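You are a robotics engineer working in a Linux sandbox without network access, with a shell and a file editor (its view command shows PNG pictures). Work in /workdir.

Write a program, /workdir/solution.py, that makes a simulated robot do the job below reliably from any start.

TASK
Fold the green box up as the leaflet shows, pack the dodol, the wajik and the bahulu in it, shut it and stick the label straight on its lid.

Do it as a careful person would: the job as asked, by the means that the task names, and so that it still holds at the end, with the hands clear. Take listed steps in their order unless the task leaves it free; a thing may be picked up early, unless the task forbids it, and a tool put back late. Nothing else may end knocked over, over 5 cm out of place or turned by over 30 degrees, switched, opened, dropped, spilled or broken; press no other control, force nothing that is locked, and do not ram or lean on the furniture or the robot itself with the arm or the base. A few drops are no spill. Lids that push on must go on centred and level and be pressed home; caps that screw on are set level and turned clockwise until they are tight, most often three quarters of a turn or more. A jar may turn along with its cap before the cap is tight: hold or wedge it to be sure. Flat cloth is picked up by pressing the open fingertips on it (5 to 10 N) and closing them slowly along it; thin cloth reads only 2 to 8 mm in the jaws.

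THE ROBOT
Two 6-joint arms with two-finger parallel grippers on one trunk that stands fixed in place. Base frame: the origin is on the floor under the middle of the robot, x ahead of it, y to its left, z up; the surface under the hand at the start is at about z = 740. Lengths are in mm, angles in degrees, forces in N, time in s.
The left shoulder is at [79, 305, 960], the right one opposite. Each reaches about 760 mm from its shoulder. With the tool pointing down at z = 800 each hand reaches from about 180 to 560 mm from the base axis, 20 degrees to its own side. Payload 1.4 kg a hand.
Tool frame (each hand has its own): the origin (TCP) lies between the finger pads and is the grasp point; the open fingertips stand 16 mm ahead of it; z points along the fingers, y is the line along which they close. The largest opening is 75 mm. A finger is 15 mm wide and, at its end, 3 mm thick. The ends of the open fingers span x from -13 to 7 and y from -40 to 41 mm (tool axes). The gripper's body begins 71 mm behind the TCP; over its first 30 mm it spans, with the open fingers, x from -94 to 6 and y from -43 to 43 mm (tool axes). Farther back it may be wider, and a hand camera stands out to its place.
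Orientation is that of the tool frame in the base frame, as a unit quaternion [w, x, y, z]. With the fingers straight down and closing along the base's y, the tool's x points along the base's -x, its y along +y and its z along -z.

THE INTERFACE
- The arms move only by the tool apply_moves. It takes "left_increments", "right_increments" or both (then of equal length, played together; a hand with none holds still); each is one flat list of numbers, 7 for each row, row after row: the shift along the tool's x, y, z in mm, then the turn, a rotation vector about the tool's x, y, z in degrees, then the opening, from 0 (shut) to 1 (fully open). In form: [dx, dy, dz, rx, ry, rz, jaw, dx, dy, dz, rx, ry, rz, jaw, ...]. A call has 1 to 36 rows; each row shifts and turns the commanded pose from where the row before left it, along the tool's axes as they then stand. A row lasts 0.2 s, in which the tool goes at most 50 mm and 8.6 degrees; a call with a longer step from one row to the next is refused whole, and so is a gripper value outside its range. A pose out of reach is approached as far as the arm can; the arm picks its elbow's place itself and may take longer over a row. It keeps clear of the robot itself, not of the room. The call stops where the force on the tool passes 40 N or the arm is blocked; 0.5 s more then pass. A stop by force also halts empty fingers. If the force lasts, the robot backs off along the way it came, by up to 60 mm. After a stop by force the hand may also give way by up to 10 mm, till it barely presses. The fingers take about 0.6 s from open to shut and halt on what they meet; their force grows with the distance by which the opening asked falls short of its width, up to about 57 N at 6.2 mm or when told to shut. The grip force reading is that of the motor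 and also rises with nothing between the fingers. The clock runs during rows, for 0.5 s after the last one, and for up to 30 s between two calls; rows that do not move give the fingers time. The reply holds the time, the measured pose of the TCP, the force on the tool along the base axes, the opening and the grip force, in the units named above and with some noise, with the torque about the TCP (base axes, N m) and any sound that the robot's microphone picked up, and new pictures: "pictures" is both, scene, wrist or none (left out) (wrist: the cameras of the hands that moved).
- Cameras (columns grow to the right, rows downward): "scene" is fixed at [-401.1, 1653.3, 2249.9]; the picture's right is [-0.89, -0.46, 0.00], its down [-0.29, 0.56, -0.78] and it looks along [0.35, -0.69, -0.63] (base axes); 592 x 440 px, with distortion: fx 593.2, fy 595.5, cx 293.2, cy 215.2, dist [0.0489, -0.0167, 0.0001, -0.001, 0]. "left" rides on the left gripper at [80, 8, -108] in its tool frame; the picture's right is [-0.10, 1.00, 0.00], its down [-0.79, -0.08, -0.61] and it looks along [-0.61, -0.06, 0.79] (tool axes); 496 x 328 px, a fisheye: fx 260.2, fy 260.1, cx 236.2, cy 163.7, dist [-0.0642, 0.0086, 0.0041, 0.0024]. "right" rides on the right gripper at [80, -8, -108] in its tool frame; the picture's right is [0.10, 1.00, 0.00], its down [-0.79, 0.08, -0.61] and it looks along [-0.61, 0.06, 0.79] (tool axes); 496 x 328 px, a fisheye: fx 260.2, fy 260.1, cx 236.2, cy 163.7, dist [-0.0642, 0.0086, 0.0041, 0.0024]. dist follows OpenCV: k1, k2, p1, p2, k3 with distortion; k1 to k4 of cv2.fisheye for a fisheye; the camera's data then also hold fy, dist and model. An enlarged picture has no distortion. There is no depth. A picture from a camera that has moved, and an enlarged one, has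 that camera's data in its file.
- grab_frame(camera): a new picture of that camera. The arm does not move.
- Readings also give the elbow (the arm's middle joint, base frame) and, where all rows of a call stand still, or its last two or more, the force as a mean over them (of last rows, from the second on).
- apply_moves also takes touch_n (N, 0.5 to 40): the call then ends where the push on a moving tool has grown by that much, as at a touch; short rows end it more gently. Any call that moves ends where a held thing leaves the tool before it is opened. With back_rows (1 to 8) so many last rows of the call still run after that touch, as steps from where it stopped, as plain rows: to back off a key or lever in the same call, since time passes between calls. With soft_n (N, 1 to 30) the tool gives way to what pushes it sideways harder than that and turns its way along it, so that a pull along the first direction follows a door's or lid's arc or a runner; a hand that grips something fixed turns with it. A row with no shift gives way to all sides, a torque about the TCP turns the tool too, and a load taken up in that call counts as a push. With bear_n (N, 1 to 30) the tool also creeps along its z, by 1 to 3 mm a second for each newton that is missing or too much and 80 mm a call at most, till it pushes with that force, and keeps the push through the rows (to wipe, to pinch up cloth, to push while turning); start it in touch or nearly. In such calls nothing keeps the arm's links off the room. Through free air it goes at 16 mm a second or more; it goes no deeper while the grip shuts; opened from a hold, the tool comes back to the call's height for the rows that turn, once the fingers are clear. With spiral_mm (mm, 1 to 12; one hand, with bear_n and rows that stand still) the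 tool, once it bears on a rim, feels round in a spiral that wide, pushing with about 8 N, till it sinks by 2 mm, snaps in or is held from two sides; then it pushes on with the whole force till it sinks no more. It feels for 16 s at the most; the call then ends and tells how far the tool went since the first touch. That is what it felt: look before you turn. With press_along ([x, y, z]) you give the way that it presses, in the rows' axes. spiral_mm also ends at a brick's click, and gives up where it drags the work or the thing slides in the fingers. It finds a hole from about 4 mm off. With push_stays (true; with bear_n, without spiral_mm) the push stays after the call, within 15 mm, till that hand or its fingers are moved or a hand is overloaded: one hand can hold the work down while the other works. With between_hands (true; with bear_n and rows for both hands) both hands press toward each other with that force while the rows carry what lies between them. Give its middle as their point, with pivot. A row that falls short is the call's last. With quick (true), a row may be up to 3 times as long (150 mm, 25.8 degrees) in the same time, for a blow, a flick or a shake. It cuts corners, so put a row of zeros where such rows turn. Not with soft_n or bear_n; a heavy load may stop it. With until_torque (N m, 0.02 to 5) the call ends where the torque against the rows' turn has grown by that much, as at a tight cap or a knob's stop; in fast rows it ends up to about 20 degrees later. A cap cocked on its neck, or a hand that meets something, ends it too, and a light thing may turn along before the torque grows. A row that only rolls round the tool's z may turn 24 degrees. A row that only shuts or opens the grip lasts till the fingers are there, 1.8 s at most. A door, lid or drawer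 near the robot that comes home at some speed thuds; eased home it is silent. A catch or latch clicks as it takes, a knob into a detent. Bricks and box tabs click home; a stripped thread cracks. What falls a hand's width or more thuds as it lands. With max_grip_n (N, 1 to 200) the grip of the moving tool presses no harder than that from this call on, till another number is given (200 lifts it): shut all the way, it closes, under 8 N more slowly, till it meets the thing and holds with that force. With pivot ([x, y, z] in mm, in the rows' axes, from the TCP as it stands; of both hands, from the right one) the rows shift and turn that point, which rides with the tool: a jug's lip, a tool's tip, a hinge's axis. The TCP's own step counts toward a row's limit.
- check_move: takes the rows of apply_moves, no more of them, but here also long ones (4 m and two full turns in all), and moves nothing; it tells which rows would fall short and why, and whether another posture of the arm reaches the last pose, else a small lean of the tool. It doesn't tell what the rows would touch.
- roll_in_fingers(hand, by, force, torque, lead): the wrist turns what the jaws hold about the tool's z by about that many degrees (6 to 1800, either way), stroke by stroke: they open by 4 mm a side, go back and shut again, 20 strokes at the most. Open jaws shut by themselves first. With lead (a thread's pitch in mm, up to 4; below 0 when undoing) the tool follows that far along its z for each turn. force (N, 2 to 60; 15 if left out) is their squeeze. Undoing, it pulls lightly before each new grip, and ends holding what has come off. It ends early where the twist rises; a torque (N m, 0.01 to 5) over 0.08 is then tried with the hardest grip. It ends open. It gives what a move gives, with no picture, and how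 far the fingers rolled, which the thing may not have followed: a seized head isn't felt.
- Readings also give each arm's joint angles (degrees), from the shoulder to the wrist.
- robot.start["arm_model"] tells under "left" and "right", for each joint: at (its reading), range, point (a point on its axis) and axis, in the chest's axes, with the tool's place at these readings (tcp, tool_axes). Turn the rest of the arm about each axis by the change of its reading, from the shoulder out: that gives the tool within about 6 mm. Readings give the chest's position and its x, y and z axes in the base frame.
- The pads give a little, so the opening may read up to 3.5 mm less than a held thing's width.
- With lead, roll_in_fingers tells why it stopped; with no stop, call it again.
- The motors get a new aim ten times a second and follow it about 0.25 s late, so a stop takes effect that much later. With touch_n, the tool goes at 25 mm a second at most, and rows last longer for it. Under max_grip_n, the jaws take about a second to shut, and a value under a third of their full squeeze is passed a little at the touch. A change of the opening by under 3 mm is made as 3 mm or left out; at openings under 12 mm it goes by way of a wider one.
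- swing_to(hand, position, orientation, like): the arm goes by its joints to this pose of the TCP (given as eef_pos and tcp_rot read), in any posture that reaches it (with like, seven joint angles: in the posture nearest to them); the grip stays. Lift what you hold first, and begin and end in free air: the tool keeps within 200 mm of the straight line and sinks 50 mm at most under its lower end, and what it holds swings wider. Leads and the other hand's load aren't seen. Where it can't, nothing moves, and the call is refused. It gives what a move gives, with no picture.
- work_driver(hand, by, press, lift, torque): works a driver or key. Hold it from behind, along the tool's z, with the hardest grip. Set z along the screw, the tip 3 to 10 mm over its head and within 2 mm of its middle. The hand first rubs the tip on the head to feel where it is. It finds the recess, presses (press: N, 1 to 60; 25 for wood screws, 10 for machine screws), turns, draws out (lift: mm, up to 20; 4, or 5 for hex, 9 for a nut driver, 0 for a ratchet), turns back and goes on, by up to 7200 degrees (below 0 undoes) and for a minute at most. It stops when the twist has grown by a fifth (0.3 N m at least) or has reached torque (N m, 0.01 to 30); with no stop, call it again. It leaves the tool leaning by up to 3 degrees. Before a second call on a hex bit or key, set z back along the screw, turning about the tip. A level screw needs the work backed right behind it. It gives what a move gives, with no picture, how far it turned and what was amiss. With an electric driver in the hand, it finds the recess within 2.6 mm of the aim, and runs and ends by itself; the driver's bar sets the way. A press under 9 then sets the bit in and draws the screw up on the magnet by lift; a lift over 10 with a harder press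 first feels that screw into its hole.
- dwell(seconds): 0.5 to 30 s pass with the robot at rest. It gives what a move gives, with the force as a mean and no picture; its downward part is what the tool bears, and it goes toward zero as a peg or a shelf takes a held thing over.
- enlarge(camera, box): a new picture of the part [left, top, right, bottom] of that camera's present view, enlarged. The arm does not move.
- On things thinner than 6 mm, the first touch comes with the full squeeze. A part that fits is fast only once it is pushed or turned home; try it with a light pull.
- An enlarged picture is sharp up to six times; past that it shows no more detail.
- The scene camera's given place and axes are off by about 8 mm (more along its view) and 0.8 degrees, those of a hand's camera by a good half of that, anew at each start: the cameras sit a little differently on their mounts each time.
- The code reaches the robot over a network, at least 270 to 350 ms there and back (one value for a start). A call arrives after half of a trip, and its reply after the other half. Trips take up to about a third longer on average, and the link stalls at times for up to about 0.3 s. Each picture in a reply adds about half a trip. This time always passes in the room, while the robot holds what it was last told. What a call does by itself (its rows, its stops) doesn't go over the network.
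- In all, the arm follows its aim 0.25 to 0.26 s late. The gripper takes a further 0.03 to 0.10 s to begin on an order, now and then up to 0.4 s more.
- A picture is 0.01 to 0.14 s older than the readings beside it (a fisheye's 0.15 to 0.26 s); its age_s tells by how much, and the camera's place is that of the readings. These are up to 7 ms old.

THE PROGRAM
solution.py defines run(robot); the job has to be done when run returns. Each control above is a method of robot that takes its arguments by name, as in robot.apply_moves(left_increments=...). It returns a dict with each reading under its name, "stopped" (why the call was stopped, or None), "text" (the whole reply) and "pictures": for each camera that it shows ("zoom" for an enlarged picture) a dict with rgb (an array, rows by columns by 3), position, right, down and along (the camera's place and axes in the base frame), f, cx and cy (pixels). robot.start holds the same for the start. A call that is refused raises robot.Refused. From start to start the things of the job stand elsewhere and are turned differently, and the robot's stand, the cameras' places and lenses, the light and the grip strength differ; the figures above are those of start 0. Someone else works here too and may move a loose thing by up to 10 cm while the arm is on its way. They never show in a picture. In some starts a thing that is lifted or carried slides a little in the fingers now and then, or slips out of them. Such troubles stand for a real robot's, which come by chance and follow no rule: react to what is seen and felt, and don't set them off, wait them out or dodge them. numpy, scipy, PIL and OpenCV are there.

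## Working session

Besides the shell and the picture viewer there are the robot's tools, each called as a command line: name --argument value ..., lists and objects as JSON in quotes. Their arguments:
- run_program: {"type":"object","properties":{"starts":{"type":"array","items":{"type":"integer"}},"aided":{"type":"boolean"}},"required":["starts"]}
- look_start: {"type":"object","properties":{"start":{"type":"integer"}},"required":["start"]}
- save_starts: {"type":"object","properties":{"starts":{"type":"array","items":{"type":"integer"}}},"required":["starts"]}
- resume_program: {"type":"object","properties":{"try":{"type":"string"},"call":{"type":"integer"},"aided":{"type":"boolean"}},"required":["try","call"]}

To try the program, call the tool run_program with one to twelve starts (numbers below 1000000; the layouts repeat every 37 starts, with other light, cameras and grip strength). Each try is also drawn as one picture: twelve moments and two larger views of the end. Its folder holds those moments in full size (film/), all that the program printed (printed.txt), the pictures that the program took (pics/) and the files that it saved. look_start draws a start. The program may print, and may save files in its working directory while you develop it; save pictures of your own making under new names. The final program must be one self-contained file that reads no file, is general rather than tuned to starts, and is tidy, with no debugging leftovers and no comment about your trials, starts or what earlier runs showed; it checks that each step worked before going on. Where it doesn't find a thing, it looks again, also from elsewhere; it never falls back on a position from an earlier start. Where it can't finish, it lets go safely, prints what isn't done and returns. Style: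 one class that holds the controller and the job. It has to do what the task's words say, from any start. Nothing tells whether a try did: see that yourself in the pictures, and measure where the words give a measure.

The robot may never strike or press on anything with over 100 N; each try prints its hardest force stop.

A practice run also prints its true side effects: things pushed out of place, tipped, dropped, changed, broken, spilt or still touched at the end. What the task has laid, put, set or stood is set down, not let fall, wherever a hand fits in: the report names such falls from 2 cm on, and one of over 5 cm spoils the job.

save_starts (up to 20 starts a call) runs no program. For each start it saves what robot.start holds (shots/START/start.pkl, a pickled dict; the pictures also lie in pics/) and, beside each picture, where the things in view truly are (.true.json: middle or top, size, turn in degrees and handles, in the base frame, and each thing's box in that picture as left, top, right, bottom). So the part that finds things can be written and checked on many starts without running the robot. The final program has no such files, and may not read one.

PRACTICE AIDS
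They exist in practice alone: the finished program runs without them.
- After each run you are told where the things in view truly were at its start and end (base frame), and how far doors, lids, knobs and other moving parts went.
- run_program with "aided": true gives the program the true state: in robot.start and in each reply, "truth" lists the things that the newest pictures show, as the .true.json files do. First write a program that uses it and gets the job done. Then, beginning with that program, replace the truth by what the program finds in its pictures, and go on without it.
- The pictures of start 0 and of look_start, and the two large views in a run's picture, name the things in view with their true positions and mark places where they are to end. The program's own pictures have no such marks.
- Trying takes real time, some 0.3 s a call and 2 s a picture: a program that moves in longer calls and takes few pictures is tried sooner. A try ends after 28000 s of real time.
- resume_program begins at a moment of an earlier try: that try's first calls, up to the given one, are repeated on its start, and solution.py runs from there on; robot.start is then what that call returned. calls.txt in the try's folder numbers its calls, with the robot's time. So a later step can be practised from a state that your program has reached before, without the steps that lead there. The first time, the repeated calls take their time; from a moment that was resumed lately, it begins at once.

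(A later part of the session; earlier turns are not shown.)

```bash
cd /workdir; sed -n '/def look(/,$p' src/20_vision.py
```

```text
    def look(self, h, view=None, guesses=({},)):
        """Looks at the box and updates its place and its creases. Returns the fit if the box was seen."""
        view, fits = view or self.shoot(h), []
        known = sum(look.hand == h for look in self.looks) > 4
        fine, wide = (6, 4, 3, 2, 2), (20, 16, 12, 8, 5, 3, 2, 2)

        def starts():
            if known:
                yield self.box, guesses, (3, 1, 0.5, 2), fine if len(guesses) == 1 else wide[2:]
            if self.box_places:
                yield self.box, guesses, (15, 4, 0.7, 3) if known else (20, 5, 4, 20), wide
            for guess in guesses[:2]:
                for place in [] if any(fit.share > 0.6 for fit in fits) else self.spot_box(view, guess):
                    yield place, [guess], (20, 6, 0.7, 3) if known else (25, 6, 4, 20), wide

        for place, shapes, spread, reaches in starts():
            fits += [self.fit_box(view, inv(place) @ self.eye(view), guess, spread, reaches) for guess in shapes]
            if self.box_places and any(fit.share > 0.7 and fit.stray < 25 for fit in fits):
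                break
        fit = max(fits, key=lambda fit: fit.score, default=None)
        if fit and known and 0.45 < fit.share < 0.87 and self.angles["back"] > 40:
            fits = [self.fit_box(view, shift(aside) @ fit.eye, shape, (3, 1, 0.5, 2), fine[1:])
                    for aside in (8 * X, -8 * X, 6 * Y, -6 * Y) for shape in [fit.angles, fit.guess][:1 + (fit.angles["lid"] > 12)]]
            fit = max(fit, *fits, key=lambda fit: fit.score)
        for name, doubt in self.unsure.items() if fit and known else ():
            hits, share = (fit.carried[name], 0.7) if fit.stray > 20 else (fit.seen[name], 0.5 * (doubt > 2))
            if "top" not in name and hits.sum() < share * len(hits) - 2:
                fit = self.scan(view, fit, name)
        if fit is None or fit.hits < 50 or fit.share < 0.45:
            return None
        for name, doubt in fit.doubt.items():
            self.angles[name], self.unsure[name] = fit.angles[name], min(self.unsure[name], max(1.5 * doubt, 1.0))
        self.remember(view, fit)
        return fit

    def vantages(self, h, target, far=(190, 290), count=500, tilt=32, high=0.27):
        """Free poses in which a hand's camera looks down on a point, and how far the arm has to go for each."""
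        a = self.arms[h]
        turns = (spin(self.random.uniform(-tilt, tilt, (count, 3)) * (1, 1, 0), 1.0)
                 @ spin(Z, self.random.uniform(-180, 180, count)) @ spin(Y, 180))
        goals = placed(turns, target, carry(a.mount, unit((0, -high, 1)) * self.random.uniform(*far, (count, 1))))
        q, spare = self.motor_angles(h, goals)
        goals, q = goals[spare > 5], q[spare > 5]
        body = self.body(h, q, OPEN)
        good = np.minimum(self.room(body), self.gap(body[:, 1], self.box_slabs())) > 14
        good &= goals[:, 2, 3] > TABLE + 45
        return goals[good], norm((q[good] - a.q) * (2, 2, 1.5, 1, 1, 0.7))

    def in_sight(self, h, goal, points, poses):
        """Which points (box frame) the camera of an open hand would see from a pose."""
        eye = inv(self.box) @ goal @ self.arms[h].mount
        local = carry(inv(eye), points)
        seen = (abs(project(self.robot.start["pictures"][h], local) - (248, 150)) < (230, 140)).all(1) & (local[:, 2] > 0)
        hand = self.hand_balls(h, inv(self.box) @ goal, OPEN), self.radii[:len(self.hand)]
        seen[seen] = ~self.hidden(eye[:3, 3], points[seen], poses, hand)
        return seen

    def insight(self, h, goal, names):
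        """How well a hand's camera would see, from a pose, the worst of some creases and the box as a whole."""
        eye = inv(self.box) @ goal @ self.arms[h].mount
        points, outward, up, usable, poses = self.edge_points(eye[:3, 3], {})
        usable[usable] = self.in_sight(h, goal, points[usable], poses)
        ways = points - eye[:3, 3]
        across = unit(np.cross(np.cross(up, outward), ways)) / norm(ways)[:, None]
        seen = [usable.sum() / 130]
        for name in names:
            k, panel = list(self.panels).index(name), self.panels[name]
            moves = np.cross(poses[k, :3, :3] @ panel.axis, points - carry(poses[k], panel.hinge))
            seen.append(norm(dot(moves, across) * usable * self.moved_by[self.edges.panel, k]) / 0.6)
        return min(*seen, 1.2)

    def inspect(self, h, after, disturbed=(), mishaps=()):
        """Finds out how the creases stand that a step should have brought to these angles."""
        after = {name: angle for name, angle in after.items() if name in self.unsure}
        before = {name: self.angles[name] for name in after}
        guesses = [{name: before[name] + (after[name] - before[name]) * t for name in after} for t in (1, 0, 0.55, 1.25)]
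        guesses[2:] = mishaps or guesses[2:]
        self.angles.update(after)
        self.unsure.update({name: max(self.unsure[name], 2.5) for name in self.unsure if abs(self.angles[name]) > 8})
        names = [name for name in after if "top" not in name]
        doubts = {**dict.fromkeys(disturbed, 7.0), **dict.fromkeys(after, 3.0), **dict.fromkeys(names, 12.0)}
        self.unsure.update({name: doubt for name, doubt in doubts.items() if name in self.unsure})
        middle = np.mean([carry(self.folded()[name], [*self.panels[name].outline.mean(0), 0]) for name in ["floor", *names]], 0)
        for attempt in range(9):
            hand = h if attempt % 3 < 2 else OTHER[h]
            if attempt or self.insight(hand, self.arms[hand].goal, names) < 0.7:
                goals, far = self.vantages(hand, carry(self.box, middle), (190, 290) if attempt < 2 else (250, 380))
                near = np.argsort(far + (far < 35 * bool(attempt)) * 500)[:30]
                if not len(near):
                    continue
                best = max(near, key=lambda k: self.insight(hand, goals[k], names) - far[k] / 400 + self.random.uniform(0, 0.1))
                with suppress(Snag):
                    self.reach(hand, goals[best], OPEN)
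            fit = self.look(hand, guesses=guesses if after else ({},))
            if fit and fit.stray < 25 + 10 * attempt and all(
                    fit.doubt[name] < 4 + 5 * ("inner" in name) and fit.seen[name].sum() >= 0.4 * len(fit.seen[name]) for name in names):
                return True
            self.unsure.update(dict.fromkeys(names, 12.0))
        return False

    def calibrate(self, h, count):
        """Looks at the flat blank from postures that differ widely. Returns the views."""
        a, n, views = self.arms[h], 3000, []
        tips = np.c_[self.random.uniform(220, 470, n), self.box[1, 3] + self.random.uniform(-240, 240, n),
                     TABLE + self.random.uniform(95, 190, n)]
        goals = pose(spin(np.c_[self.random.uniform(-42, 42, (n, 2)), np.zeros(n)], 1.0)
                     @ spin(Z, self.random.uniform(-180, 180, n)) @ spin(Y, 180.0), tips)
        q, spare = self.motor_angles(h, goals)
        goals, q = goals[spare > 8], q[spare > 8]
        local = carry(inv(goals @ a.mount) @ self.box, self.edges.points[::6])
        pixels = project(self.robot.start["pictures"][h], local)
        good = (((pixels > 10) & (pixels < (485, 230))).all(-1) & (local[..., 2] > 0)).mean(-1) > 0.55
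        body = self.body(h, q[good], OPEN)
        good[good] = np.minimum(self.room(body), self.apart(body, self.stance(OTHER[h]))) > 25
        goals, q = goals[good], q[good] * (2, 2, 1.5, 1, 1, 0.5)
        chosen = [norm(q - q.mean(0)).argmax()]
        while len(chosen) < min(count, len(q)):
            chosen.append(norm(q[:, None] - q[chosen]).min(1).argmax())
        while chosen:
            nearest = min(chosen, key=lambda k: norm(q[k] - a.q * (2, 2, 1.5, 1, 1, 0.5)))
            chosen.remove(nearest)
            with suppress(Snag):
                self.travel(h, goals[nearest], OPEN)
                views.append(self.shoot(h))
                self.look(h, views[-1])
        return views

    def spot_box(self, view, angles):
        """Poses at which the box, as it is folded, covers the green of a view."""
        evidence = np.where(view.card, 1.0, -1.0) * view.free
        grid = np.stack(choices(np.arange(-225, 230, 25.0), np.arange(-105, 280, 25.0), [HALF_CARD]), -1)
        points = np.vstack([carry(fold, grid[(grid[:, :2] @ panel.normals.T < panel.limits).all(1)])
                            for panel, fold in zip(self.panels.values(), self.folded(angles).values())])
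        known = len(self.looks) > 8
        middle, spread = (self.box_places[-1], np.array([130, 130, 35])) if known else ((380, 0, 0), np.array([250, 330, 180]))
        places = middle + spread * self.random.uniform(-1, 1, (3000 if known else 9000, 3))
        for size in (24, 16, 10, 6, 4):
            local = carry(inv(self.eye(view)) @ planar(*places.T), points)
            pixels = project(view.camera, local).astype(np.float32)
            scores = (cv2.remap(evidence, pixels[..., 0], pixels[..., 1], cv2.INTER_NEAREST) * (local[..., 2] > 0)).sum(1)
            best = []
            while len(best) < 4 and scores.max() > 15:
                best.append(places[scores.argmax()])
                scores[norm(wrap((places - best[-1]) * (0.25, 0.25, 1))) < 18] = 0
            if not best:
                return []
            places = np.vstack([best, np.repeat(best, 250, 0) + self.random.normal(0, size, (250 * len(best), 3)) * (1, 1, 0.4)])
        return [planar(*place) for place in best]
```

```bash
cd /workdir; cat why.py | cut -c1-260; cat mk.sh; cat ex/res.py | cut -c1-260; cat st.sh dr.sh; cat ex/x10.py | cut -c1-200
```

```text
exec(open('/workdir/ckl.py').read())
import builtins
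P=builtins.print
def why(p, steps):
    P('box',p.box_places[-1],'edge %.0f'%p.table_edge,{k:round(v) for k,v in p.angles.items() if abs(v)>4}, p.failures)
    for r,s in steps:
        blk={}
        for h in HANDS:
            v=s.gaps[h].argmax()
            g={n:min(p.gap(p.hand_balls(h,s.goals[v,k],s.jaws[v,k]),{n:sl[n]},s.touch) for k,sl in enumerate(s.slabs) if n in sl) for n in set().union(*s.slabs)}
            blk[h[0]]={n:round(float(x)) for n,x in g.items() if x<3}
        P(' ',r,s.title,'ok',[(s.gaps[h]>0).sum().item() for h in HANDS],blk,'here',[len(p.variants(s,h,p.box,0,12)) for h in HANDS],
          'holders',[(p.holders(s).gaps[h]>0).sum().item() for h in HANDS] if s.held else '', 'arr',bool(p.arrange(s,p.box)))
    grips=[(s.title,[len(p.variants(s,h,p.box,0,30)) for h in HANDS]) for s in p.handles()]; P('  grips',grips)
    places,far,before=p.slide_map(); ok=np.isfinite(far); P('  map',len(places),ok.sum())
def firstno(run):
    k=0
    for l in open(f'/workdir/runs/{run}/out.txt'):
        if l.startswith('steps'): k=int(l.split()[1])
        if 'no step can' in l: yield k,
def grab(p,f):
    got=[]; p.advance=lambda steps,move=False: got.extend(steps); f(); del p.advance; return got
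#!/bin/bash
# mk.sh [experiment]: builds solution.py
cd /workdir
if [ -z "$1" ]; then cat src/*.py > solution.py; elif [ $1 = x2 ]; then cat src/[0-8]*.py ex/dev.py ex/x2.py ex/res.py > solution.py; else cat src/[0-8]*.py ex/dev.py ex/x2.py ex/res.py ex/$1.py > solution.py; fi
python3 -m pyflakes solution.py 2>/dev/null; python3 -c "import ast;ast.parse(open('solution.py').read())"
def resumed(robot, path):
    state, start, truth, n = pickle.load(open(path, 'rb'))
    p = Dev.__new__(Dev); p.__dict__.update(state); p.robot = Spy(robot); p.robot.start, p.robot.n = start, n; p.robot.truth = {**truth, **p.robot.truth}
    vars(p).setdefault("margins", {}); vars(p).setdefault("slack", 0)
    return p
def _press_tabs(s, job):
    s.watch = job.hand
    try: Packer.press_tabs(s, job)
    finally: s.watch = None
    say('TABS', job.step.title, 'clicks', s.clicks, 't', s.reply['t'])
    if not s.clicks: s.count[job.step.title] = s.count.get(job.step.title, 0) + NOCLICK
NOCLICK = 0.5
def _wait(s, seconds):
    Packer.wait(s, seconds)
    if vars(s).get('watch'): s.state(f'wait{seconds}', s.watch)
Dev.press_tabs, Dev.wait = _press_tabs, _wait
#!/bin/bash
# st.sh start steps: a short stand-in run of solution.py
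cd /workdir; cp solution.py /tmp/keep.py; echo "STEPS = ${2:-3}" >> solution.py; timeout 400 python3 sim/go.py $1; cp /tmp/keep.py solution.py
grep -v '  look' sim/out/run_start$1/out.txt | cut -c1-150 | tail -${3:-6}
#!/bin/bash
# dr.sh "starts" from stop
cd /workdir; python3 -c "print(*$1,sep='\n')" | xargs -P2 -I{} timeout ${T:-240} python3 dry.py "[{}]" $2 $3 > v/dry.txt 2>&1; sort -n v/dry.txt
def run(robot):
    import glob
    t = robot.start['t']
    p = resumed(robot, '/workdir/runs/040_start10/ck45_call724.pkl' if t > 2000 else '/workdir/runs/040_start6/ck37_call526.pkl'); p.clicks = 0; p.count = {}; p.failures = {}; p.peeled = None
    for h in HANDS:
        for n, a in ((' outer', 90), (' top', 80), (' inner', 100), (' front ear', 90), (' back ear', 90)): p.angles[h + n] = a; p.unsure.pop(h + n, 0)
    try: experiment(p, 1)
    except Exception: say(traceback.format_exc())
    p.dump()
```

```bash
cd /workdir; cat ckl.py | cut -c1-250; cat > an32.py <<'E'
exec(open('/workdir/why.py').read())
import glob,re,sys
class Got(Exception): pass
def job_of(run,k):
    p=ck(run,k)
    def b(job): raise Got(job)
    p.begin=b
    try: p.fold_tray()
    except Got as g: return p,g.args[0]
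    except Exception as e: return p,None
    return p,None
def lags(p,h,goal,force,at):
    a=p.arms[h]; q=p.motor_angles(h,goal)[0]; push=p.torques(a,q,force,at); l=p.lag(a,q,push); push=push*128/max(l,128)
    d=push*(SOFTNESS+GIVE); o=six(inv(p.chain(a,q)[0])@p.chain(a,q+d)[0])
    return 'lag %.0f turn %.0f'%(l,norm(o[:3]))+' dq '+str(d.round(0))+' r %.0f'%norm((goal[:3,3]-a.points[0])[:2])
for run in sys.argv[1:]:
    L=open(f'runs/{run}/out.txt').read().split('\nsteps ')[1:]
    for part in L:
        k=int(part.split()[0]); m=re.search(r'=== (.*) by (left|right) t',part)
        if not m or ' fold' not in part[:10]: continue
        t=m[1]; blocked='SNAG the arm stopped' in part and 'blocked' in part
        if not blocked and not (t.startswith('lever') or t.startswith('push back')): continue
        p,job=job_of(run,k)
        if job is None or job.step.title!=t: P(run,k,'differs'); continue
        if job.holder:
            H=job.holder; g=p.box@H.step.goals[H.index,1]; s=lags(p,H.hand,g,-job.step.hold*Z,H.step.at[H.index,1]); s+=' at %s'%g[:3,3].round()
        else:
            w=job.step.phases['press'][-1]; s=lags(p,job.hand,p.box@w['goal'][job.index],w['force'],w['at'][job.index])
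        P(run,k,t,'BLOCKED'*blocked,s)
E
timeout 500 python3 an32.py 042_start23 042_start22 2>&1 | cut -c1-170
```

```text
import sys,glob
_a=sys.argv; sys.argv=_a[:1]
exec(open('/workdir/dry.py').read().split("if __name__")[0]); sys.argv=_a
def ck(run,k):
    global p
    state,start,truth,n=pickle.load(open(glob.glob(f'/workdir/runs/{run}/ck{k}_call*.pkl')[0],'rb'))
    p=Dry.__new__(Dry); p.__dict__.update(state); p.robot=SimpleNamespace(start=start); p.log=[]; p.clock=0; p.ok=False; p.n=0; p.skip=None; p.truth=truth
    vars(p).setdefault("margins", {}); vars(p).setdefault("slack", 0)
    return p
042_start23 1 lever left inner  lag 40 turn 6 dq [ 0.  4.  2. -2.  5. -0.] r 296
042_start23 2 lever right inner  lag 51 turn 8 dq [ 0.  5.  3. -1.  4. -0.] r 360
042_start23 3 lever front  lag 46 turn 8 dq [ 0.  4.  2. -0. -6.  1.] r 281
042_start23 4 lever front  lag 47 turn 9 dq [ 0.  4.  2.  0. -6.  1.] r 280
042_start23 5 lever front  lag 45 turn 8 dq [ 0.  4.  2. -0. -6.  1.] r 280
042_start23 9 lever tuck  lag 67 turn 5 dq [ 0.  6.  3. -5. -1. -0.] r 469
042_start23 12 push back  lag 81 turn 12 dq [  0.   6.   3.  -3. -11.   2.] r 462 at [299.  95. 742.]
042_start23 26 push lid BLOCKED lag 143 turn 19 dq [ 0.  6.  4.  9.  3. -2.] r 612 at [573.  34. 742.]
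042_start23 27 push lid BLOCKED lag 143 turn 19 dq [ 0.  6.  4.  9.  3. -2.] r 612 at [572.  35. 742.]
042_start23 28 roll left BLOCKED lag 143 turn 19 dq [ 0.  6.  4.  9.  3. -2.] r 610 at [571.  34. 742.]
042_start23 29 roll left BLOCKED lag 142 turn 19 dq [ 0.  6.  4.  9.  3. -2.] r 607 at [569.  31. 742.]
042_start23 30 roll left BLOCKED lag 142 turn 19 dq [ 0.  6.  4. 10.  3. -2.] r 606 at [567.  31. 742.]
042_start23 31 roll left BLOCKED lag 125 turn 19 dq [ 0.  6.  4.  7.  9. -1.] r 590 at [541.  42. 740.]
042_start22 1 lever left inner  lag 36 turn 6 dq [ 0.  4.  2. -3.  6. -0.] r 290
042_start22 2 lever right inner  lag 27 turn 4 dq [ 0.  3.  2. -3.  3. -0.] r 249
042_start22 3 lever tuck  lag 98 turn 13 dq [ 0.  7.  3. -0.  8. -0.] r 523
042_start22 4 lever tuck  lag 100 turn 13 dq [ 0.  7.  4.  0.  8. -0.] r 524
042_start22 6 lever tuck BLOCKED lag 90 turn 11 dq [ 0.  7.  3. -1.  6. -0.] r 507
042_start22 7 lever tuck BLOCKED lag 87 turn 11 dq [ 0.  7.  3. -1.  6. -0.] r 500
042_start22 9 lever front  lag 53 turn 7 dq [ 0.  5.  3. -2. -4.  0.] r 359
042_start22 17 push back  lag 74 turn 12 dq [  0.   5.   3.  -2. -11.   2.] r 423 at [285. -58. 742.]
```

```bash
cd /workdir; awk '/=== lever tuck by right t=260/{f=1} f' runs/042_start22/out.txt | grep -v '^steps' | sed -E 's/ +/ /g' | cut -c1-210 | head -14; sed -n '102,108p' runs/042_start22/calls.txt | tr '\n' ';'; sed -i "s/if not blocked and not (t.startswith('lever') or t.startswith('push back')): continue/if not t.startswith(('push','raise','roll','lift')): continue/" an32.py; timeout 560 python3 an32.py 042_start23 042_start22 042_start8 042_start19 042_start14 2>&1 | awk '{for(i=1;i<=NF;i++) if($i=="lag" && $(i+1)>92) print}' | cut -c1-150
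```

```text
=== lever tuck by right t=260.8 cost -29 along [ 0. -0.5 -10. ] box [305.5 -70.1 -97.4] 
 look right [101] hits 158 0.76 misfit 4 place [304.2 -72. -97.5] li=33(29)~4.5 0.1s
[102] near t=265.9 | r tip[ 46.4 248.4 13.1] err[-2.9 -0.3 2.5] F[-0.1 0.8 1.1] w74.6 g0 B308,-68,742,-96,0 liw=28.7 low=0.7 lwt=1.3 tf=6.3
[105] press t=270.9 | r tip[ 46.6 248.8 0.6] err[-2.8 2.1 -1.2] F[-1.7 2.7 16.2] w66.2 g0 B310,-68,742,-96,0 liw=28.7 low=0.6 lwt=1.3 tf=6.3
 STOPPED stopped in row 12 (right hand): the arm was blocked (hand on something outside); the commanded pose is now the measured one
SNAG the arm stopped: stopped in row 12 (right hand): the arm was blocked (hand on something outside); the commanded pose is now the measured one
 look right [110] hits 90 0.88 misfit 1 place [300.4 -70.8 -98. ] NEW tuck=10(11)~2.0 li=33(29)~4.5 0.1s
=== lever tuck by right t=284.5 cost -28 along [ 0. -0.5 -10. ] box [300.4 -70.8 -98. ] 
 ANCHOR right False [ 0. 0. 0. -0.2 -0.6 0.4] 1.8999999999999773
 look right [113] hits 158 0.76 misfit 1 place [299.9 -71.3 -98.1] li=33(29)~4.5 0.1s
[114] near t=292.1 | r tip[ 48.9 245.6 9.2] err[-0. -2.2 -0.9] F[ 0.7 -0.4 1.1] w74.9 g0 B306,-67,742,-97,0 liw=28.6 lwt=1.2 tf=11.1
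[117] press t=297.2 | r tip[ 49.4 250.4 0. ] err[ 0.5 4.6 -1.3] F[-0.6 2.7 17.3] w65.9 g2 B308,-68,742,-96,0 liw=28.6 lwt=1.2 tf=11.8
 STOPPED stopped in row 12 (right hand): the arm was blocked (hand on something outside); the commanded pose is now the measured one
SNAG the arm stopped: stopped in row 12 (right hand): the arm was blocked (hand on something outside); the commanded pose is now the measured one
102 265.9 s apply_moves;103 267.0 s apply_moves;104 268.1 s apply_moves;105 270.9 s apply_moves;106 279.6 s apply_moves;107 281.1 s apply_moves;108 282.6 s apply_moves;042_start23 14 push left back ear  lag 104 turn 16 dq [ 0.  6.  3.  7. -2.  0.] r 530 at [465.  42. 740.]
042_start23 16 push right back ear  lag 94 turn 16 dq [ 0.  5.  3.  9. -1. -0.] r 406 at [431. 134. 740.]
042_start23 21 push lid  lag 119 turn 18 dq [ 0.  6.  4.  8.  3. -1.] r 580 at [544.  20. 740.]
042_start23 24 raise left  lag 121 turn 19 dq [ 0.  6.  4.  9.  0. -1.] r 564 at [538.   1. 740.]
042_start23 26 push lid BLOCKED lag 143 turn 19 dq [ 0.  6.  4.  9.  3. -2.] r 612 at [573.  34. 742.]
042_start23 27 push lid BLOCKED lag 143 turn 19 dq [ 0.  6.  4.  9.  3. -2.] r 612 at [572.  35. 742.]
042_start23 28 roll left BLOCKED lag 143 turn 19 dq [ 0.  6.  4.  9.  3. -2.] r 610 at [571.  34. 742.]
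042_start23 29 roll left BLOCKED lag 142 turn 19 dq [ 0.  6.  4.  9.  3. -2.] r 607 at [569.  31. 742.]
042_start23 30 roll left BLOCKED lag 142 turn 19 dq [ 0.  6.  4. 10.  3. -2.] r 606 at [567.  31. 742.]
042_start23 31 roll left BLOCKED lag 125 turn 19 dq [ 0.  6.  4.  7.  9. -1.] r 590 at [541.  42. 740.]
042_start23 32 roll left  lag 117 turn 17 dq [ 0.  6.  4.  7.  3. -1.] r 579 at [553.   4. 740.]
042_start22 18 push right back ear  lag 127 turn 19 dq [ 0.  6.  4.  9. -0.  0.] r 580 at [550.  10. 740.]
042_start22 20 push right front ear  lag 123 turn 19 dq [ 0.  6.  4.  8.  4. -1.] r 572 at [553. -10. 740.]
042_start22 27 push lid  lag 97 turn 15 dq [ 0.  6.  3.  4.  8. -1.] r 524 at [543. -97. 741.]
042_start22 30 roll right  lag 100 turn 15 dq [ 0.  6.  3.  5.  2. -1.] r 543 at [ 583. -153.  741.]
042_start22 31 roll right  lag 99 turn 15 dq [ 0.  6.  3.  5.  2. -1.] r 541 at [ 582. -159.  741.]
042_start19 12 push right back ear  lag 97 turn 16 dq [0. 5. 3. 7. 4. 0.] r 477 at [508. 134. 740.]
042_start19 13 push right front ear  lag 101 turn 16 dq [0. 6. 3. 6. 4. 0.] r 506 at [544. 153. 740.]
042_start19 14 push right front ear  lag 101 turn 16 dq [0. 6. 3. 6. 4. 0.] r 507 at [545. 152. 740.]
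042_start19 15 push right front ear  lag 101 turn 16 dq [0. 6. 3. 6. 4. 0.] r 508 at [546. 151. 740.]
042_start19 16 push right front ear  lag 101 turn 16 dq [0. 6. 3. 6. 4. 0.] r 507 at [545. 151. 740.]
```

```bash
cd /workdir
cat > ex/x11.py <<'E'
def run(robot):
    import builtins, time
    P = builtins.print
    def show(tag, r): P(tag, r.get('t'), r.get('left_eef_pos'), r.get('right_eef_pos'), {k: v for k, v in r.items() if 'short' in k or 'reach' in k or k == 'stopped'})
    r = robot.start; show('start', r)
    def inc(r, h, d):
        w, x, y, z = r[h + '_tcp_rot']; return list(Rotation.from_quat([x, y, z, w]).as_matrix().T @ np.array(d, float)) + [0, 0, 0, 1]
    d = np.array(r['left_eef_pos']) - r['right_eef_pos']; n = norm(d); u = d / n
    rows = inc(r, 'right', u * n / 12) * 12
    t = time.time(); c = robot.check_move(right_increments=rows); P(c, time.time() - t)
    c = robot.check_move(right_increments=inc(r, 'right', d / 2) + inc(r, 'right', d * 0), left_increments=inc(r, 'left', d * 0) + inc(r, 'left', -d / 2)); P(c)
    c = robot.check_move(right_increments=inc(r, 'right', d) + inc(r, 'right', -d)); P(c)
    c = robot.check_move(right_increments=inc(r, 'right', d * .2)); P(c)
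    P('step', u * n / 12)
    r1 = robot.apply_moves(right_increments=rows); show('go', r1); P(r1['text'][:600])
    r2 = robot.apply_moves(right_increments=[0, 0, 0, 0, 0, 0, 1] * 3); show('still', r2)
    r3 = robot.apply_moves(right_increments=inc(r, 'right', -u * 25) * 4 + [0, 0, 0, 0, 0, 0, 1] * 3); show('back 100', r3)
    P('along', [round(float((np.array(x['right_eef_pos']) - r['right_eef_pos']) @ u), 1) for x in (r1, r2, r3)], n / 12)
    r4 = robot.apply_moves(right_increments=inc(r, 'right', u * 48) * 5 + inc(r, 'right', -u * 48)); show('go', r4)
    r5 = robot.apply_moves(right_increments=inc(r, 'right', -u * 25) * 4 + [0, 0, 0, 0, 0, 0, 1] * 3); show('back 100', r5)
    P('along', [round(float((np.array(x['right_eef_pos']) - r['right_eef_pos']) @ u), 1) for x in (r4, r5)])
E
./mk.sh x11
```

```text
(no output)
```

run_program --starts '[0]' --aided true

```text
start 0: the program ran to its end; ended at 10 s after 9 calls; force stops 0; side effects: none; picture: runs/043_start0/film.png
truly, at the start (base frame, mm): green box middle [363.0, 128.0, 741.0], turned -136.0 degrees; dodol middle [545.0, 493.0, 749.0], turned -83.0 degrees; green box inside top [366.0, 125.0, 743.0], turned -136.0 degrees; wajik middle [359.0, 400.0, 749.0], turned -155.0 degrees; bahulu middle [269.0, 335.0, 749.0], turned -15.0 degrees; label middle [366.0, -204.0, 815.0], turned -61.0 degrees; green box right outer wall middle [270.0, 37.0, 741.0], turned to -0.0 degrees (shut 90.0, open 0.0); green box right wall top middle [245.0, 13.0, 741.0], turned to 0.0 degrees (shut 90.0, open 0.0); green box right inner wall middle [221.0, -11.0, 741.0], turned to 0.0 degrees (shut 90.0, open 0.0); green box right back ear middle [337.0, -15.0, 741.0], turned to 0.0 degrees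 (shut 90.0, open 0.0); green box right front ear middle [219.0, 105.0, 741.0], turned to -0.0 degrees (shut 90.0, open 0.0); green box left front ear middle [390.0, 271.0, 741.0], turned to -0.0 degrees (shut 90.0, open 0.0); green box right lid wing middle [403.0, -71.0, 741.0], turned to 0.0 degrees (shut 90.0, open 0.0); green box back wall middle [423.0, 66.0, 741.0], turned to -0.0 degrees (shut 90.0, open 0.0); green box front wall middle [304.0, 189.0, 741.0], turned to 0.0 degrees (shut 90.0, open 0.0); green box left wall top middle [481.0, 243.0, 741.0], turned to 0.0 degrees (shut 90.0, open 0.0)
truly, at the end (base frame, mm): green box middle [363.0, 128.0, 741.0], turned -136.0 degrees; dodol middle [545.0, 493.0, 749.0], turned -83.0 degrees; green box inside top [366.0, 125.0, 743.0], turned -136.0 degrees; wajik middle [359.0, 400.0, 749.0], turned -155.0 degrees; bahulu middle [269.0, 335.0, 749.0], turned -15.0 degrees; label middle [366.0, -204.0, 815.0], turned -61.0 degrees; green box right wall top middle [245.0, 13.0, 741.0], turned to 0.0 degrees (shut 90.0, open 0.0); green box right inner wall middle [221.0, -11.0, 741.0], turned to 0.0 degrees (shut 90.0, open 0.0); green box right outer wall middle [270.0, 37.0, 741.0], turned to -0.0 degrees (shut 90.0, open 0.0); green box right back ear middle [337.0, -15.0, 741.0], turned to 0.0 degrees (shut 90.0, open 0.0); green box left front ear middle [390.0, 271.0, 741.0], turned to -0.0 degrees (shut 90.0, open 0.0); green box right front ear middle [219.0, 105.0, 741.0], turned to -0.0 degrees (shut 90.0, open 0.0); green box right lid wing middle [403.0, -71.0, 741.0], turned to 0.0 degrees (shut 90.0, open 0.0); label feeder middle [404.0, -183.0, 777.0], turned -61.0 degrees; green box back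 wall middle [423.0, 66.0, 741.0], turned to -0.0 degrees (shut 90.0, open 0.0); green box front wall middle [304.0, 189.0, 741.0], turned to 0.0 degrees (shut 90.0, open 0.0)
truly, parts that move: green box right outer wall turns from 90 (shut) to 0 (open) degrees: -0 at the start, -0 to -0 on the way, -0 at the end; green box right wall top turns from 90 (shut) to 0 (open) degrees: 0 at the start, 0 to 0 on the way, 0 at the end; green box right inner wall turns from 90 (shut) to 0 (open) degrees: 0 at the start, 0 to 0 on the way, 0 at the end; green box right back ear turns from 90 (shut) to 0 (open) degrees: 0 at the start, 0 to 0 on the way, 0 at the end; green box right front ear turns from 90 (shut) to 0 (open) degrees: -0 at the start, -0 to -0 on the way, -0 at the end; green box left front ear turns from 90 (shut) to 0 (open) degrees: -0 at the start, -0 to -0 on the way, -0 at the end; green box right lid wing turns from 90 (shut) to 0 (open) degrees: 0 at the start, 0 to 0 on the way, 0 at the end; green box back wall turns from 90 (shut) to 0 (open) degrees: -0 at the start, -0 to -0 on the way, -0 at the end
9.0, 90.0, 741.0]], 'moves': 'turns', 'axis': [-0.7, 0.72, 0.0], 'pivot': [235.0, 123.0, 741.0], 'now': -0.0, 'shut_open': [90.0, 0.0]}, {'name': 'green box left front ear', 'centre': [390.0, 271.0, 741.0], 'handles': [[405.0, 281.0, 741.0]], 'moves': 'turns', 'axis': [0.7, -0.72, 0.0], 'pivot': [371.0, 256.0, 741.0], 'now': -0.0, 'shut_open': [90.0, 0.0]}, {'name': 'green box right lid wing', 'centre': [403.0, -71.0, 741.0], 'handles': [[394.0, -94.0, 741.0]], 'moves': 'turns', 'axis': [-0.7, 0.72, 0.0], 'pivot': [418.0, -53.0, 741.0], 'now': 0.0, 'shut_open': [90.0, 0.0]}, {'name': 'green box back wall', 'centre': [423.0, 66.0, 741.0], 'moves': 'turns',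 'axis': [-0.72, -0.7, 0.0], 'pivot': [401.0, 89.0, 741.0], 'now': -0.0, 'shut_open': [90.0, 0.0]}, {'name': 'green box front wall', 'centre': [304.0, 189.0, 741.0], 'moves': 'turns', 'axis': [0.72, 0.7, 0.0], 'pivot': [326.0, 166.0, 741.0], 'now': 0.0, 'shut_open': [90.0, 0.0]}, {'name': 'green box left wall top', 'centre': [481.0, 243.0, 741.0], 'moves': 'turns', 'axis': [0.7, -0.72, 0.0], 'pivot': [479.0, 240.0, 741.0], 'now': 0.0, 'shut_open': [90.0, 0.0]}], 'pictures': {}}
step [ 5.5 29.6 -0.1]
go 2.3 [339.7, 382.3, 955.6] [287.6, 82.8, 959.2] {'stopped': None, 'right hand out of reach, approached as far as the arm can': 'row 2 (row 2: joint 4 at its end (1 is at the shoulder); short by 7.0 mm and 0.0 degrees)'}
t: 2.3
left_eef_pos: [339.7, 382.3, 955.6]
left_tcp_rot: [0.004, 0.004, 1.0, 0.006]
left_wrist_force: [0.1, -0.4, 0.5]
left_moment: [-0.02, 0.04, 0.01]
left_grip_width: 75.0
left_gripper_force: 0.1
left_joint angles: [-13.9, 13.2, 0.0, 95.3, 71.0, 90.5, -14.4]
left_elbow: [138.0, 318.9, 1217.0]
right_eef_pos: [287.6, 82.8, 959.2]
right_tcp_rot: [0.022, -0.006, 1.0, 0.021]
right_wrist_force: [-2.2, -3.9, -1.5]
right_moment: [0.09, -0.03, -0.01]
right_grip_width: 75.0
right_gripper_force: 0.1
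right_joint angles: [54.9, 46.0, 0.0, 44.7, 86.0, 90.6, 54.2]
right_elbow: [181.0, -127.9, 1144.0]
right
still 3.7 [339.7, 382.1, 955.6] [288.0, 83.3, 959.1] {'stopped': None}
back 100 6.0 [339.7, 382.0, 955.6] [263.2, -18.7, 950.7] {'stopped': None}
along [57.6, 58.2, -46.6] 30.115132085972252
go 7.4 [339.7, 382.2, 955.6] [288.7, 84.4, 956.9] {'stopped': None, 'right hand out of reach, approached as far as the arm can': 'row 3 (row 3: joint 4 at its end (1 is at the shoulder); short by 39.0 mm and 0.0 degrees)'}
back 100 9.6 [339.7, 382.0, 955.6] [263.3, -13.4, 951.7] {'stopped': None}
along [59.4, -41.4]
```

```bash
cd /workdir; cut -c1-420 runs/043_start0/printed.txt | head -6; cat runs/043_start0/calls.txt | tr '\n' ';'
```

```text
start 0.0 [339.7, 382.1, 955.6] [273.7, 26.8, 957.2] {'stopped': None}
{'stopped': None, 'text': 'right hand would fall short: row 2, 3, 4, 5, 6, 7, 8, 9, 10, 11, 12 (row 2: joint 4 at its end (1 is at the shoulder); short by 10.0 mm and 0.0 degrees; no clear posture reaches the last pose from here)', 'right hand would fall short': 'row 2, 3, 4, 5, 6, 7, 8, 9, 10, 11, 12 (row 2: joint 4 at its end (1 is at the shoulder); short by 10.0 mm and 0.0 degrees; no clear posture reaches the las
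{'stopped': None, 'text': 'left hand would fall short: row 2 (row 2: the arm would meet the other arm; short by 13.0 mm and 0.0 degrees; another posture of the arm reaches the last pose)\nright hand would fall short: row 1, 2 (row 1: joint 4 at its end (1 is at the shoulder); short by 130.0 mm and 0.0 degrees; no clear posture reaches the last pose from here; it does with the tool turned by [30.0, 0.0, 1.0] degrees a
{'stopped': None, 'text': 'right hand would fall short: row 1, 2 (row 1: joint 4 at its end (1 is at the shoulder); short by 311.0 mm and 0.0 degrees; another posture of the arm reaches the last pose)', 'right hand would fall short': 'row 1, 2 (row 1: joint 4 at its end (1 is at the shoulder); short by 311.0 mm and 0.0 degrees; another posture of the arm reaches the last pose)', 'truth': [{'name': 'green box', 'centr
{'stopped': None, 'text': 'right hand would fall short: row 1 (row 1: joint 4 at its end (1 is at the shoulder); short by 22.0 mm and 0.0 degrees; no clear posture reaches the last pose from here; it does with the tool turned by [11.0, 11.0, 0.0] degrees about the base axes)', 'right hand would fall short': 'row 1 (row 1: joint 4 at its end (1 is at the shoulder); short by 22.0 mm and 0.0 degrees; no clear posture re
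step [ 5.5 29.6 -0.1]
1 0.2 s check_move;2 0.5 s check_move;3 0.8 s check_move;4 1.1 s check_move;5 2.3 s apply_moves;6 3.7 s apply_moves;7 6.0 s apply_moves;8 7.4 s apply_moves;9 9.6 s apply_moves;
```

```bash
cd /workdir; cat > e50.py <<'E'
from ed import edit
edit('00_head.py', ("from contextlib import suppress\n", "from contextlib import suppress\nfrom copy import copy\n"))
edit('01_const.py',
 ("# How far the fingertips may be told beyond what they press on before the robot takes the arm for blocked.\nLONGEST_LAG, SHOVE_LAG = 128.0, 190.0",
  "# How far the fingertips are told beyond what they press on at most, lest the robot take the arm for blocked.\nUSUAL_LAG, LONGEST_LAG, SHOVE_LAG = 108.0, 128.0, 190.0"),
 ("FLAP_TIME, WALL_TIME, TUCK_TIME, WING_PEAK, LID_PRESS = 14, 18, 24, 153, 22.0", "FLAP_TIME, WALL_TIME, TUCK_TIME, WING_PEAK, LID_BOW, LID_PRESS = 14, 18, 24, 153, 30, 22.0"))
edit('10_arm.py',
 ('way.get("lag", LONGEST_LAG)', 'way.get("lag", USUAL_LAG)'),
 (('    def move(self, plans, step=30, **options):', '        plans = {h: self.expand'),
  '''    def move(self, plans, step=30, **options):
        """Leads one hand or both through their waypoints."""
        self.send(self.orders(plans, step), **options)

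    def orders(self, plans, step):
        """What the arms have to be told, row by row, allowing for friction and for the soft joints."""
'''),
 ('''                orders[h].append(self.order(a))
        self.send(orders, **options)
''', '''                orders[h].append(self.order(a))
        return orders
'''),
 (('    def send(self, orders, **options):', '    def await_jaws'),
  '''    def aims(self, a, q):
        return self.chain(a, np.clip(q, a.range[:, 0] + 0.4, a.range[:, 1] - 0.4))[0]

    @staticmethod
    def increments(poses, jaws):
        """The robot's rows that lead from each of some poses of the fingertips to the next."""
        poses = np.array(poses) @ shift(0, 0, -TIP)
        steps = six(inv(poses[:-1]) @ poses[1:])
        return np.c_[steps[:, 3:], steps[:, :3], np.minimum(np.divide(jaws, OPEN), 1)]

    def objection(self, plans):
        """What the robot has against leading the hands through some waypoints, if anything. Nothing moves."""
        arms, self.arms = self.arms, {h: copy(a) for h, a in self.arms.items()}
        try:
            orders = self.orders(plans, 14)
        finally:
            self.arms = arms
        count, rows = min(max(map(len, orders.values())), 36), {}
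        for h, order in orders.items():
            q, jaws = zip(*(order[k] for k in np.linspace(0, len(order) - 1, count).round().astype(int)))
            rows[h + "_increments"] = self.increments([arms[h].told, *self.aims(arms[h], q)], jaws).ravel().tolist()
        with suppress(self.robot.Refused):
            return next((text for key, text in self.robot.check_move(**rows).items() if "fall short" in key), None)
        return None

    def send(self, orders, **options):
        """Plays rows of joint angles and openings. A flap that shifts in the fingers halts a call, which is then taken up again."""
        orders = {**{h: [self.order(a)] for h, a in self.arms.items() if a.push.any()}, **orders}
        count, aims, done = max(map(len, orders.values())), {}, 0
        for h, order in orders.items():
            q, jaws = zip(*order, *order[-1:] * (count - len(order)))
            aims[h] = self.aims(self.arms[h], q), np.array(jaws)
        while done < count:
            paths, reached = {h: [self.arms[h].told] for h in aims}, []
            while done < count:
                steps = {h: six(shift(0, 0, TIP) @ inv(paths[h][-1]) @ aims[h][0][done] @ shift(0, 0, -TIP)) for h in aims}
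                n = 1 + int(max(max(norm(step[:3]) / 8.5, norm(step[3:]) / 49) for step in steps.values()))
                if len(reached) + n > 36:
                    break
                for h, path in paths.items():
                    path.extend(path[-1] @ shift(0, 0, -TIP) @ motion(steps[h] * np.arange(1, n)[:, None] / n) @ shift(0, 0, TIP))
                    path.append(aims[h][0][done])
                reached, done = reached + [done] * n, done + 1
            rows = {h + "_increments": self.increments(path, aims[h][1][reached]).ravel().tolist() for h, path in paths.items()}
            self.reply = self.robot.apply_moves(**rows, **options)
            row = self.heed(paths)
            if row is not None:
                done = min(reached[min(row, len(reached) - 1)], count - 1)

    def heed(self, paths):
        """Notes how far the last call has led the hands along their paths, counts its clicks and raises what stopped it.

        If that was only a flap that shifted, returns its row.
        """
        self.clicks += str(self.reply.get("heard")).count("click")
        short = next((f"{key}: {text}" for key, text in self.reply.items() if "out of reach" in key), "")
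        fault = self.reply["stopped"] or short
        row, lack = (int(found[1]) if found else 0 for found in (re.search(word + r" (\\d+)", fault) for word in ("row", "short by")))
        for h, path in paths.items():
            a = self.arms[h]
            a.told = path[-1]
            if self.reply["stopped"]:
                a.told = self.chain(a, self.solve(a, self.read_pose(h))[0] + GIVE * a.push * 0.7)[0]
            elif short and 0 < row < len(path):
                back = six(inv(path[row]) @ path[row - 1])
                a.told = path[row] @ motion(back * min(lack / (norm(back[3:]) + 0.1), 1) * short.startswith(h))
            if fault:
                a.adrift = a.push.any() or not self.reply["stopped"]
        if not fault:
            return None
        if "held thing left" in fault and row and not any(self.arms[h].load for h in paths):
            return row
        for h in paths:
            self.resync(h)
        raise Snag("the arm stopped: " + fault)

'''),
 ('''self.heed([h for h in HANDS if f"{h} hand" in str(self.reply["stopped"])])''', '''self.heed({h: [self.arms[h].told] for h in HANDS if f"{h} hand" in str(self.reply["stopped"])})'''))
edit('30_plan.py',
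 ('''job.step.jaws[job.index, 0], job.body)
''', '''job.step.jaws[job.index, 0], job.body)
        self.rehearse(job)

    def rehearse(self, job, **others):
        """Makes sure, before anything is touched, that the robot will let the hands go through with a step."""
        fault = self.objection({job.hand: self.ways(job, sum(job.step.phases.values(), [])), **others})
        if fault:
            self.margins[job.step.title] = self.margins.get(job.step.title, 0) + 6
            raise Snag("the step would fall short: " + fault)
'''),
 (('        ways = ([goal, to(rows=2), to(jaw=0, rows=4)] if', '    def bend(self, job):'),
  '''        press = to(goal, force=-job.step.hold * Z, at=holder.step.at[holder.index, 1], rows=2)
        if not job.step.held_from:
            self.rehearse(job, **{holder.hand: dict(press, rows=1, step=99)})
        ways = [goal, to(rows=2), to(jaw=0, rows=4)] if holder.step.touch else [shift(0, 0, 7) @ goal, dict(press, force=-3 * Z)]
        self.move({holder.hand: ways + [press]}, 15, max_grip_n=200)
        job.holding = True

    @staticmethod
    def ways(job, phase):
        """The waypoints, in the base frame, of a phase of a job, or of some others in the box frame."""
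        return [dict(way, goal=job.place @ way["goal"][job.index] @ job.slip, force=job.place[:3, :3] @ way["force"],
                     at=np.broadcast_to(way["at"], (len(way["goal"]), 3))[job.index])
                for way in (job.step.phases[phase] if isinstance(phase, str) else phase)]

    def play(self, job, phase, **options):
        """Does one phase of a step, or some waypoints. The holder pushes back, and a pinching hand keeps the box from turning about it."""
        ways = self.ways(job, phase)
        plans = {job.hand: ways}
        if job.holding:
            spot = self.arms[job.holder.hand].goal[:3, 3]
            for way in ways if "pinch" in job.step.phases else ():
                way["twist"] = 0.75 * np.cross(spot - way["goal"][:3, 3], way["force"])[2]
            plans[job.holder.hand] = [to(force=-job.step.hold * Z - drag(row[1][:3]) / 2)
                                      for row in self.expand(job.hand, ways, 14)]
        self.move(plans, 14, **options)

'''))
E
PYTHONPATH=. python3 e50.py; cat ed.py; head -20 src/00_head.py; grep -n "def motion" -A8 src/00_head.py; grep -n "def six" -A6 src/00_head.py; sed -n '/def orders/,/return orders/p' src/10_arm.py | head -8; grep -n "def apply_moves" -B2 -A6 sim/sim.py | cut -c1-200; sed -n 1,60p dry.py | cut -c1-220
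```

```text
def edit(f,*pairs):
    f='/workdir/'+(f if '/' in f else 'src/'+f); s=open(f).read()
    for a,b in pairs:
        if isinstance(a,tuple):
            i=s.index(a[0]); j=s.index(a[1],i) if a[1] else len(s); s=s[:i]+b+s[j:]
        else:
            assert a in s,(f,a); s=s.replace(a,b)
    open(f,'w').write(s)
"""Folds the gift box, packs the three sweets, shuts the lid and sticks the label on it.

Lengths are in mm, angles in degrees, forces in N. The box frame lies on the table under the
middle of the box's floor: x along the long side, y toward the lid, z up.
"""
import re
from contextlib import suppress
from copy import copy
from types import SimpleNamespace

import cv2
import numpy as np
from scipy.ndimage import map_coordinates
from scipy.sparse import coo_matrix
from scipy.sparse.csgraph import dijkstra
from scipy.spatial import cKDTree
from scipy.spatial.transform import Rotation

HANDS = ("left", "right")
OTHER = {"left": "right", "right": "left"}
86:def motion(v):
87-    """A pose from six numbers: rotation vector, shift."""
88-    return pose(spin(v[..., :3], 1.0), v[..., 3:6])
89-
90-
91-def six(m):
92-    turns = Rotation.from_matrix(m[..., :3, :3].reshape(-1, 3, 3)).as_rotvec(degrees=True)
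93-    return np.concatenate([turns.reshape(*m.shape[:-2], 3), m[..., :3, 3]], -1)
94-
91:def six(m):
92-    turns = Rotation.from_matrix(m[..., :3, :3].reshape(-1, 3, 3)).as_rotvec(degrees=True)
93-    return np.concatenate([turns.reshape(*m.shape[:-2], 3), m[..., :3, 3]], -1)
94-
95-
96-def planar(x, y, yaw, z=TABLE):
97-    return pose(spin(Z, yaw), np.stack(np.broadcast_arrays(x, y, z), -1))
    def orders(self, plans, step):
        """What the arms have to be told, row by row, allowing for friction and for the soft joints."""
        plans = {h: self.expand(h, ways, step) for h, ways in plans.items()}
        solved = {}
        for h, rows in plans.items():
            a = self.arms[h]
            goals, efforts, _, longest = map(np.array, zip(*rows))
            q, spare = self.motor_angles(h, goals)
117-        for _ in range(int(t / .02 + .5)): s.tick()
118-    def lag(s): t = time.process_time() - s.cpu; s.calls += 1; s.idle(.16 + min(t, 2)); [f(s) for f in s.hooks]
119:    def apply_moves(s, left_increments=None, right_increments=None, max_grip_n=None, pictures=None, touch_n=None, quick=False):
120-        rows = {h: np.reshape(r, (-1, 7)) for h, r in zip(HANDS, (left_increments, right_increments)) if r is not None}; s.lag(); stopped = None; more = {}
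121-        for h, r in rows.items():
122-            if len(r) > 36 or norm(r[:, :3]).max() > 50 * (1 + 2 * quick) or norm(r[:, 3:6]).max() > 8.6 * (1 + 2 * quick) or r[:, 6].min() < 0 or r[:, 6].max() > 1: raise Refused('bad rows')
123-            if max_grip_n: s.grip[h] = min(max_grip_n, 57)
124-        F0 = {h: s.felt(h) for h in rows}
125-        for i in range(len(r)):
import glob, pickle, sys, time, os, json, re, traceback
os.environ['OPENBLAS_NUM_THREADS']='1'
exec(''.join(open(f).read() for f in sorted(glob.glob('/workdir/src/[0-8]*.py'))))
np.set_printoptions(precision=0, suppress=True, linewidth=200)
EDGE={9:144,22:224,21:189,8:193,19:223}
class Dry(Packer):
    """Kinematics only."""
    def send(s, orders, **o): s.clock += .2*max(map(len,orders.values()))+.9
    def wait(s, t): s.clock += t
    def joints(s, h): return s.arms[h].q if hasattr(s.arms[h],'q') else Packer.joints(s,h)
    def width(s, h): return 9 if vars(s).get('rolling') and s.arms[h].jaw < 1 and s.arms[h].effort[2] > -3 else 46 if s.arms[h].load else max(s.arms[h].jaw, 2)
    def settle(s,*a,**k): s.clock += 1.5
    def adjust(s): pass
    def anchor(s, h): pass
    def press_tabs(s, job): s.clicks = 2; s.clock += 45
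    def roll(s, job): s.rolling = True; Packer.roll(s, job); s.rolling = False
    def shoot(s, h): s.clock += .6; return SimpleNamespace(hand=h,q=s.arms[h].q,found={k:v[1] for k,v in s.things.items()})
    def look(s,*a,**k): return None
    def slipped(s,*a): return 0*Z
    def seek(s, name): s.clock += 5; return
    def seek_label(s): s.clock += 5
    def await_jaws(s, h): s.clock += 1
    def view_inside(s): s.clock += 5
    def persist(s, lack, f, n):
        if 'dodol' in lack or 'not shut' in lack: pickle.dump(s.__dict__|dict(get_bearings=None), open(f'/workdir/sim/out/dry{s.n}_{lack.split()[1]}.pkl','wb'))
        if lack.split()[1] == STOP: raise Snag('stop')
        if s.skip and s.skip not in lack: return
        s.skip=None; Packer.persist(s, lack, f, n)
    def label_on_lid(s): return shift(LID) if s.log[-1].startswith('lay') else None
    def begin(s, job):
        t=job.step.title
        s.log.append('>%d,%d,%d'%tuple(np.r_[job.way[-1,:2,3],heading(job.way[-1])]) if hasattr(job,'way') else re.sub(r' from.*','',t).replace('left ','l').replace('right ','r').replace('lever ','L').replace('fold ','F'
        Packer.begin(s, job); s.ok=True
    def nudge(s, job):
        Packer.nudge(s, job); s.log.append('nudge')
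    def recover(s, e):
        if sum(x[0]=='!' for x in s.log)>10: raise RuntimeError('stuck')
        os.environ.get('TB') and traceback.print_exc()
        s.log.append('!'+str(e).split()[-1]); s.ok=False; Packer.recover(s,e)
    def inspect(s, h, after, *more):
        s.clock += 3
        if s.ok:
            s.angles.update(after)
            if s.log[-1]=='liftlid': s.angles['tuck']=28
            if any('outer' in k and v>85 for k,v in after.items()): s.angles.update({k:90 for k in s.angles if 'ear' in k and k.split()[0] in list(after)[0]},front=88,back=87)
            if len(s.log)>1 and s.log[-1]=='makeroom':
                for k,v in s.packed.items(): s.packed[k]=planar(np.sign(v[0,3])*54,3,0,3)
            if 'ear' not in s.log[-1] and s.log[-1][0] in '>F': s.box_places.append(s.box_places[-1]+s.random.normal(0,1,3)*(6,6,2))
        s.ok=False
def load(n, seed=0):
    st=pickle.load(open(f'/workdir/shots/{n}/start.pkl','rb')); p=Dry(SimpleNamespace(start=st)); p.log=[]; p.clock=95; p.ok=False; p.random=np.random.default_rng(seed)
    T={t['name']:t for f in glob.glob(f'/workdir/shots/{n}/pics/*.true.json') for t in json.load(open(f))['things']}
    p.box_places=[np.r_[T['green box']['centre'][:2],T['green box']['yaw']]]
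    for i,k in enumerate(SWEETS): t=T.get(k,dict(centre=[300+110*i,480],yaw=40*i)); p.note(k,planar(*t['centre'][:2],t['yaw']))
    t=T.get('label',dict(centre=[400,-380],yaw=-90)); L=planar(*t['centre'][:2],t['yaw']); p.note('label',L@shift(0,0,75)); p.note('feeder',L@shift(0,44,0))
    floor=carry(p.box,np.c_[p.panels['floor'].outline,np.zeros(4)])[:,0].min()
    p.table_edge=EDGE.get(n,min(floor-25,260,min(v[1][0,3] for v in p.things.values())-60))
    p.note_leaflet()
    p.get_bearings=lambda:None; p.T=T; p.n=n; p.skip=None
    return p
```

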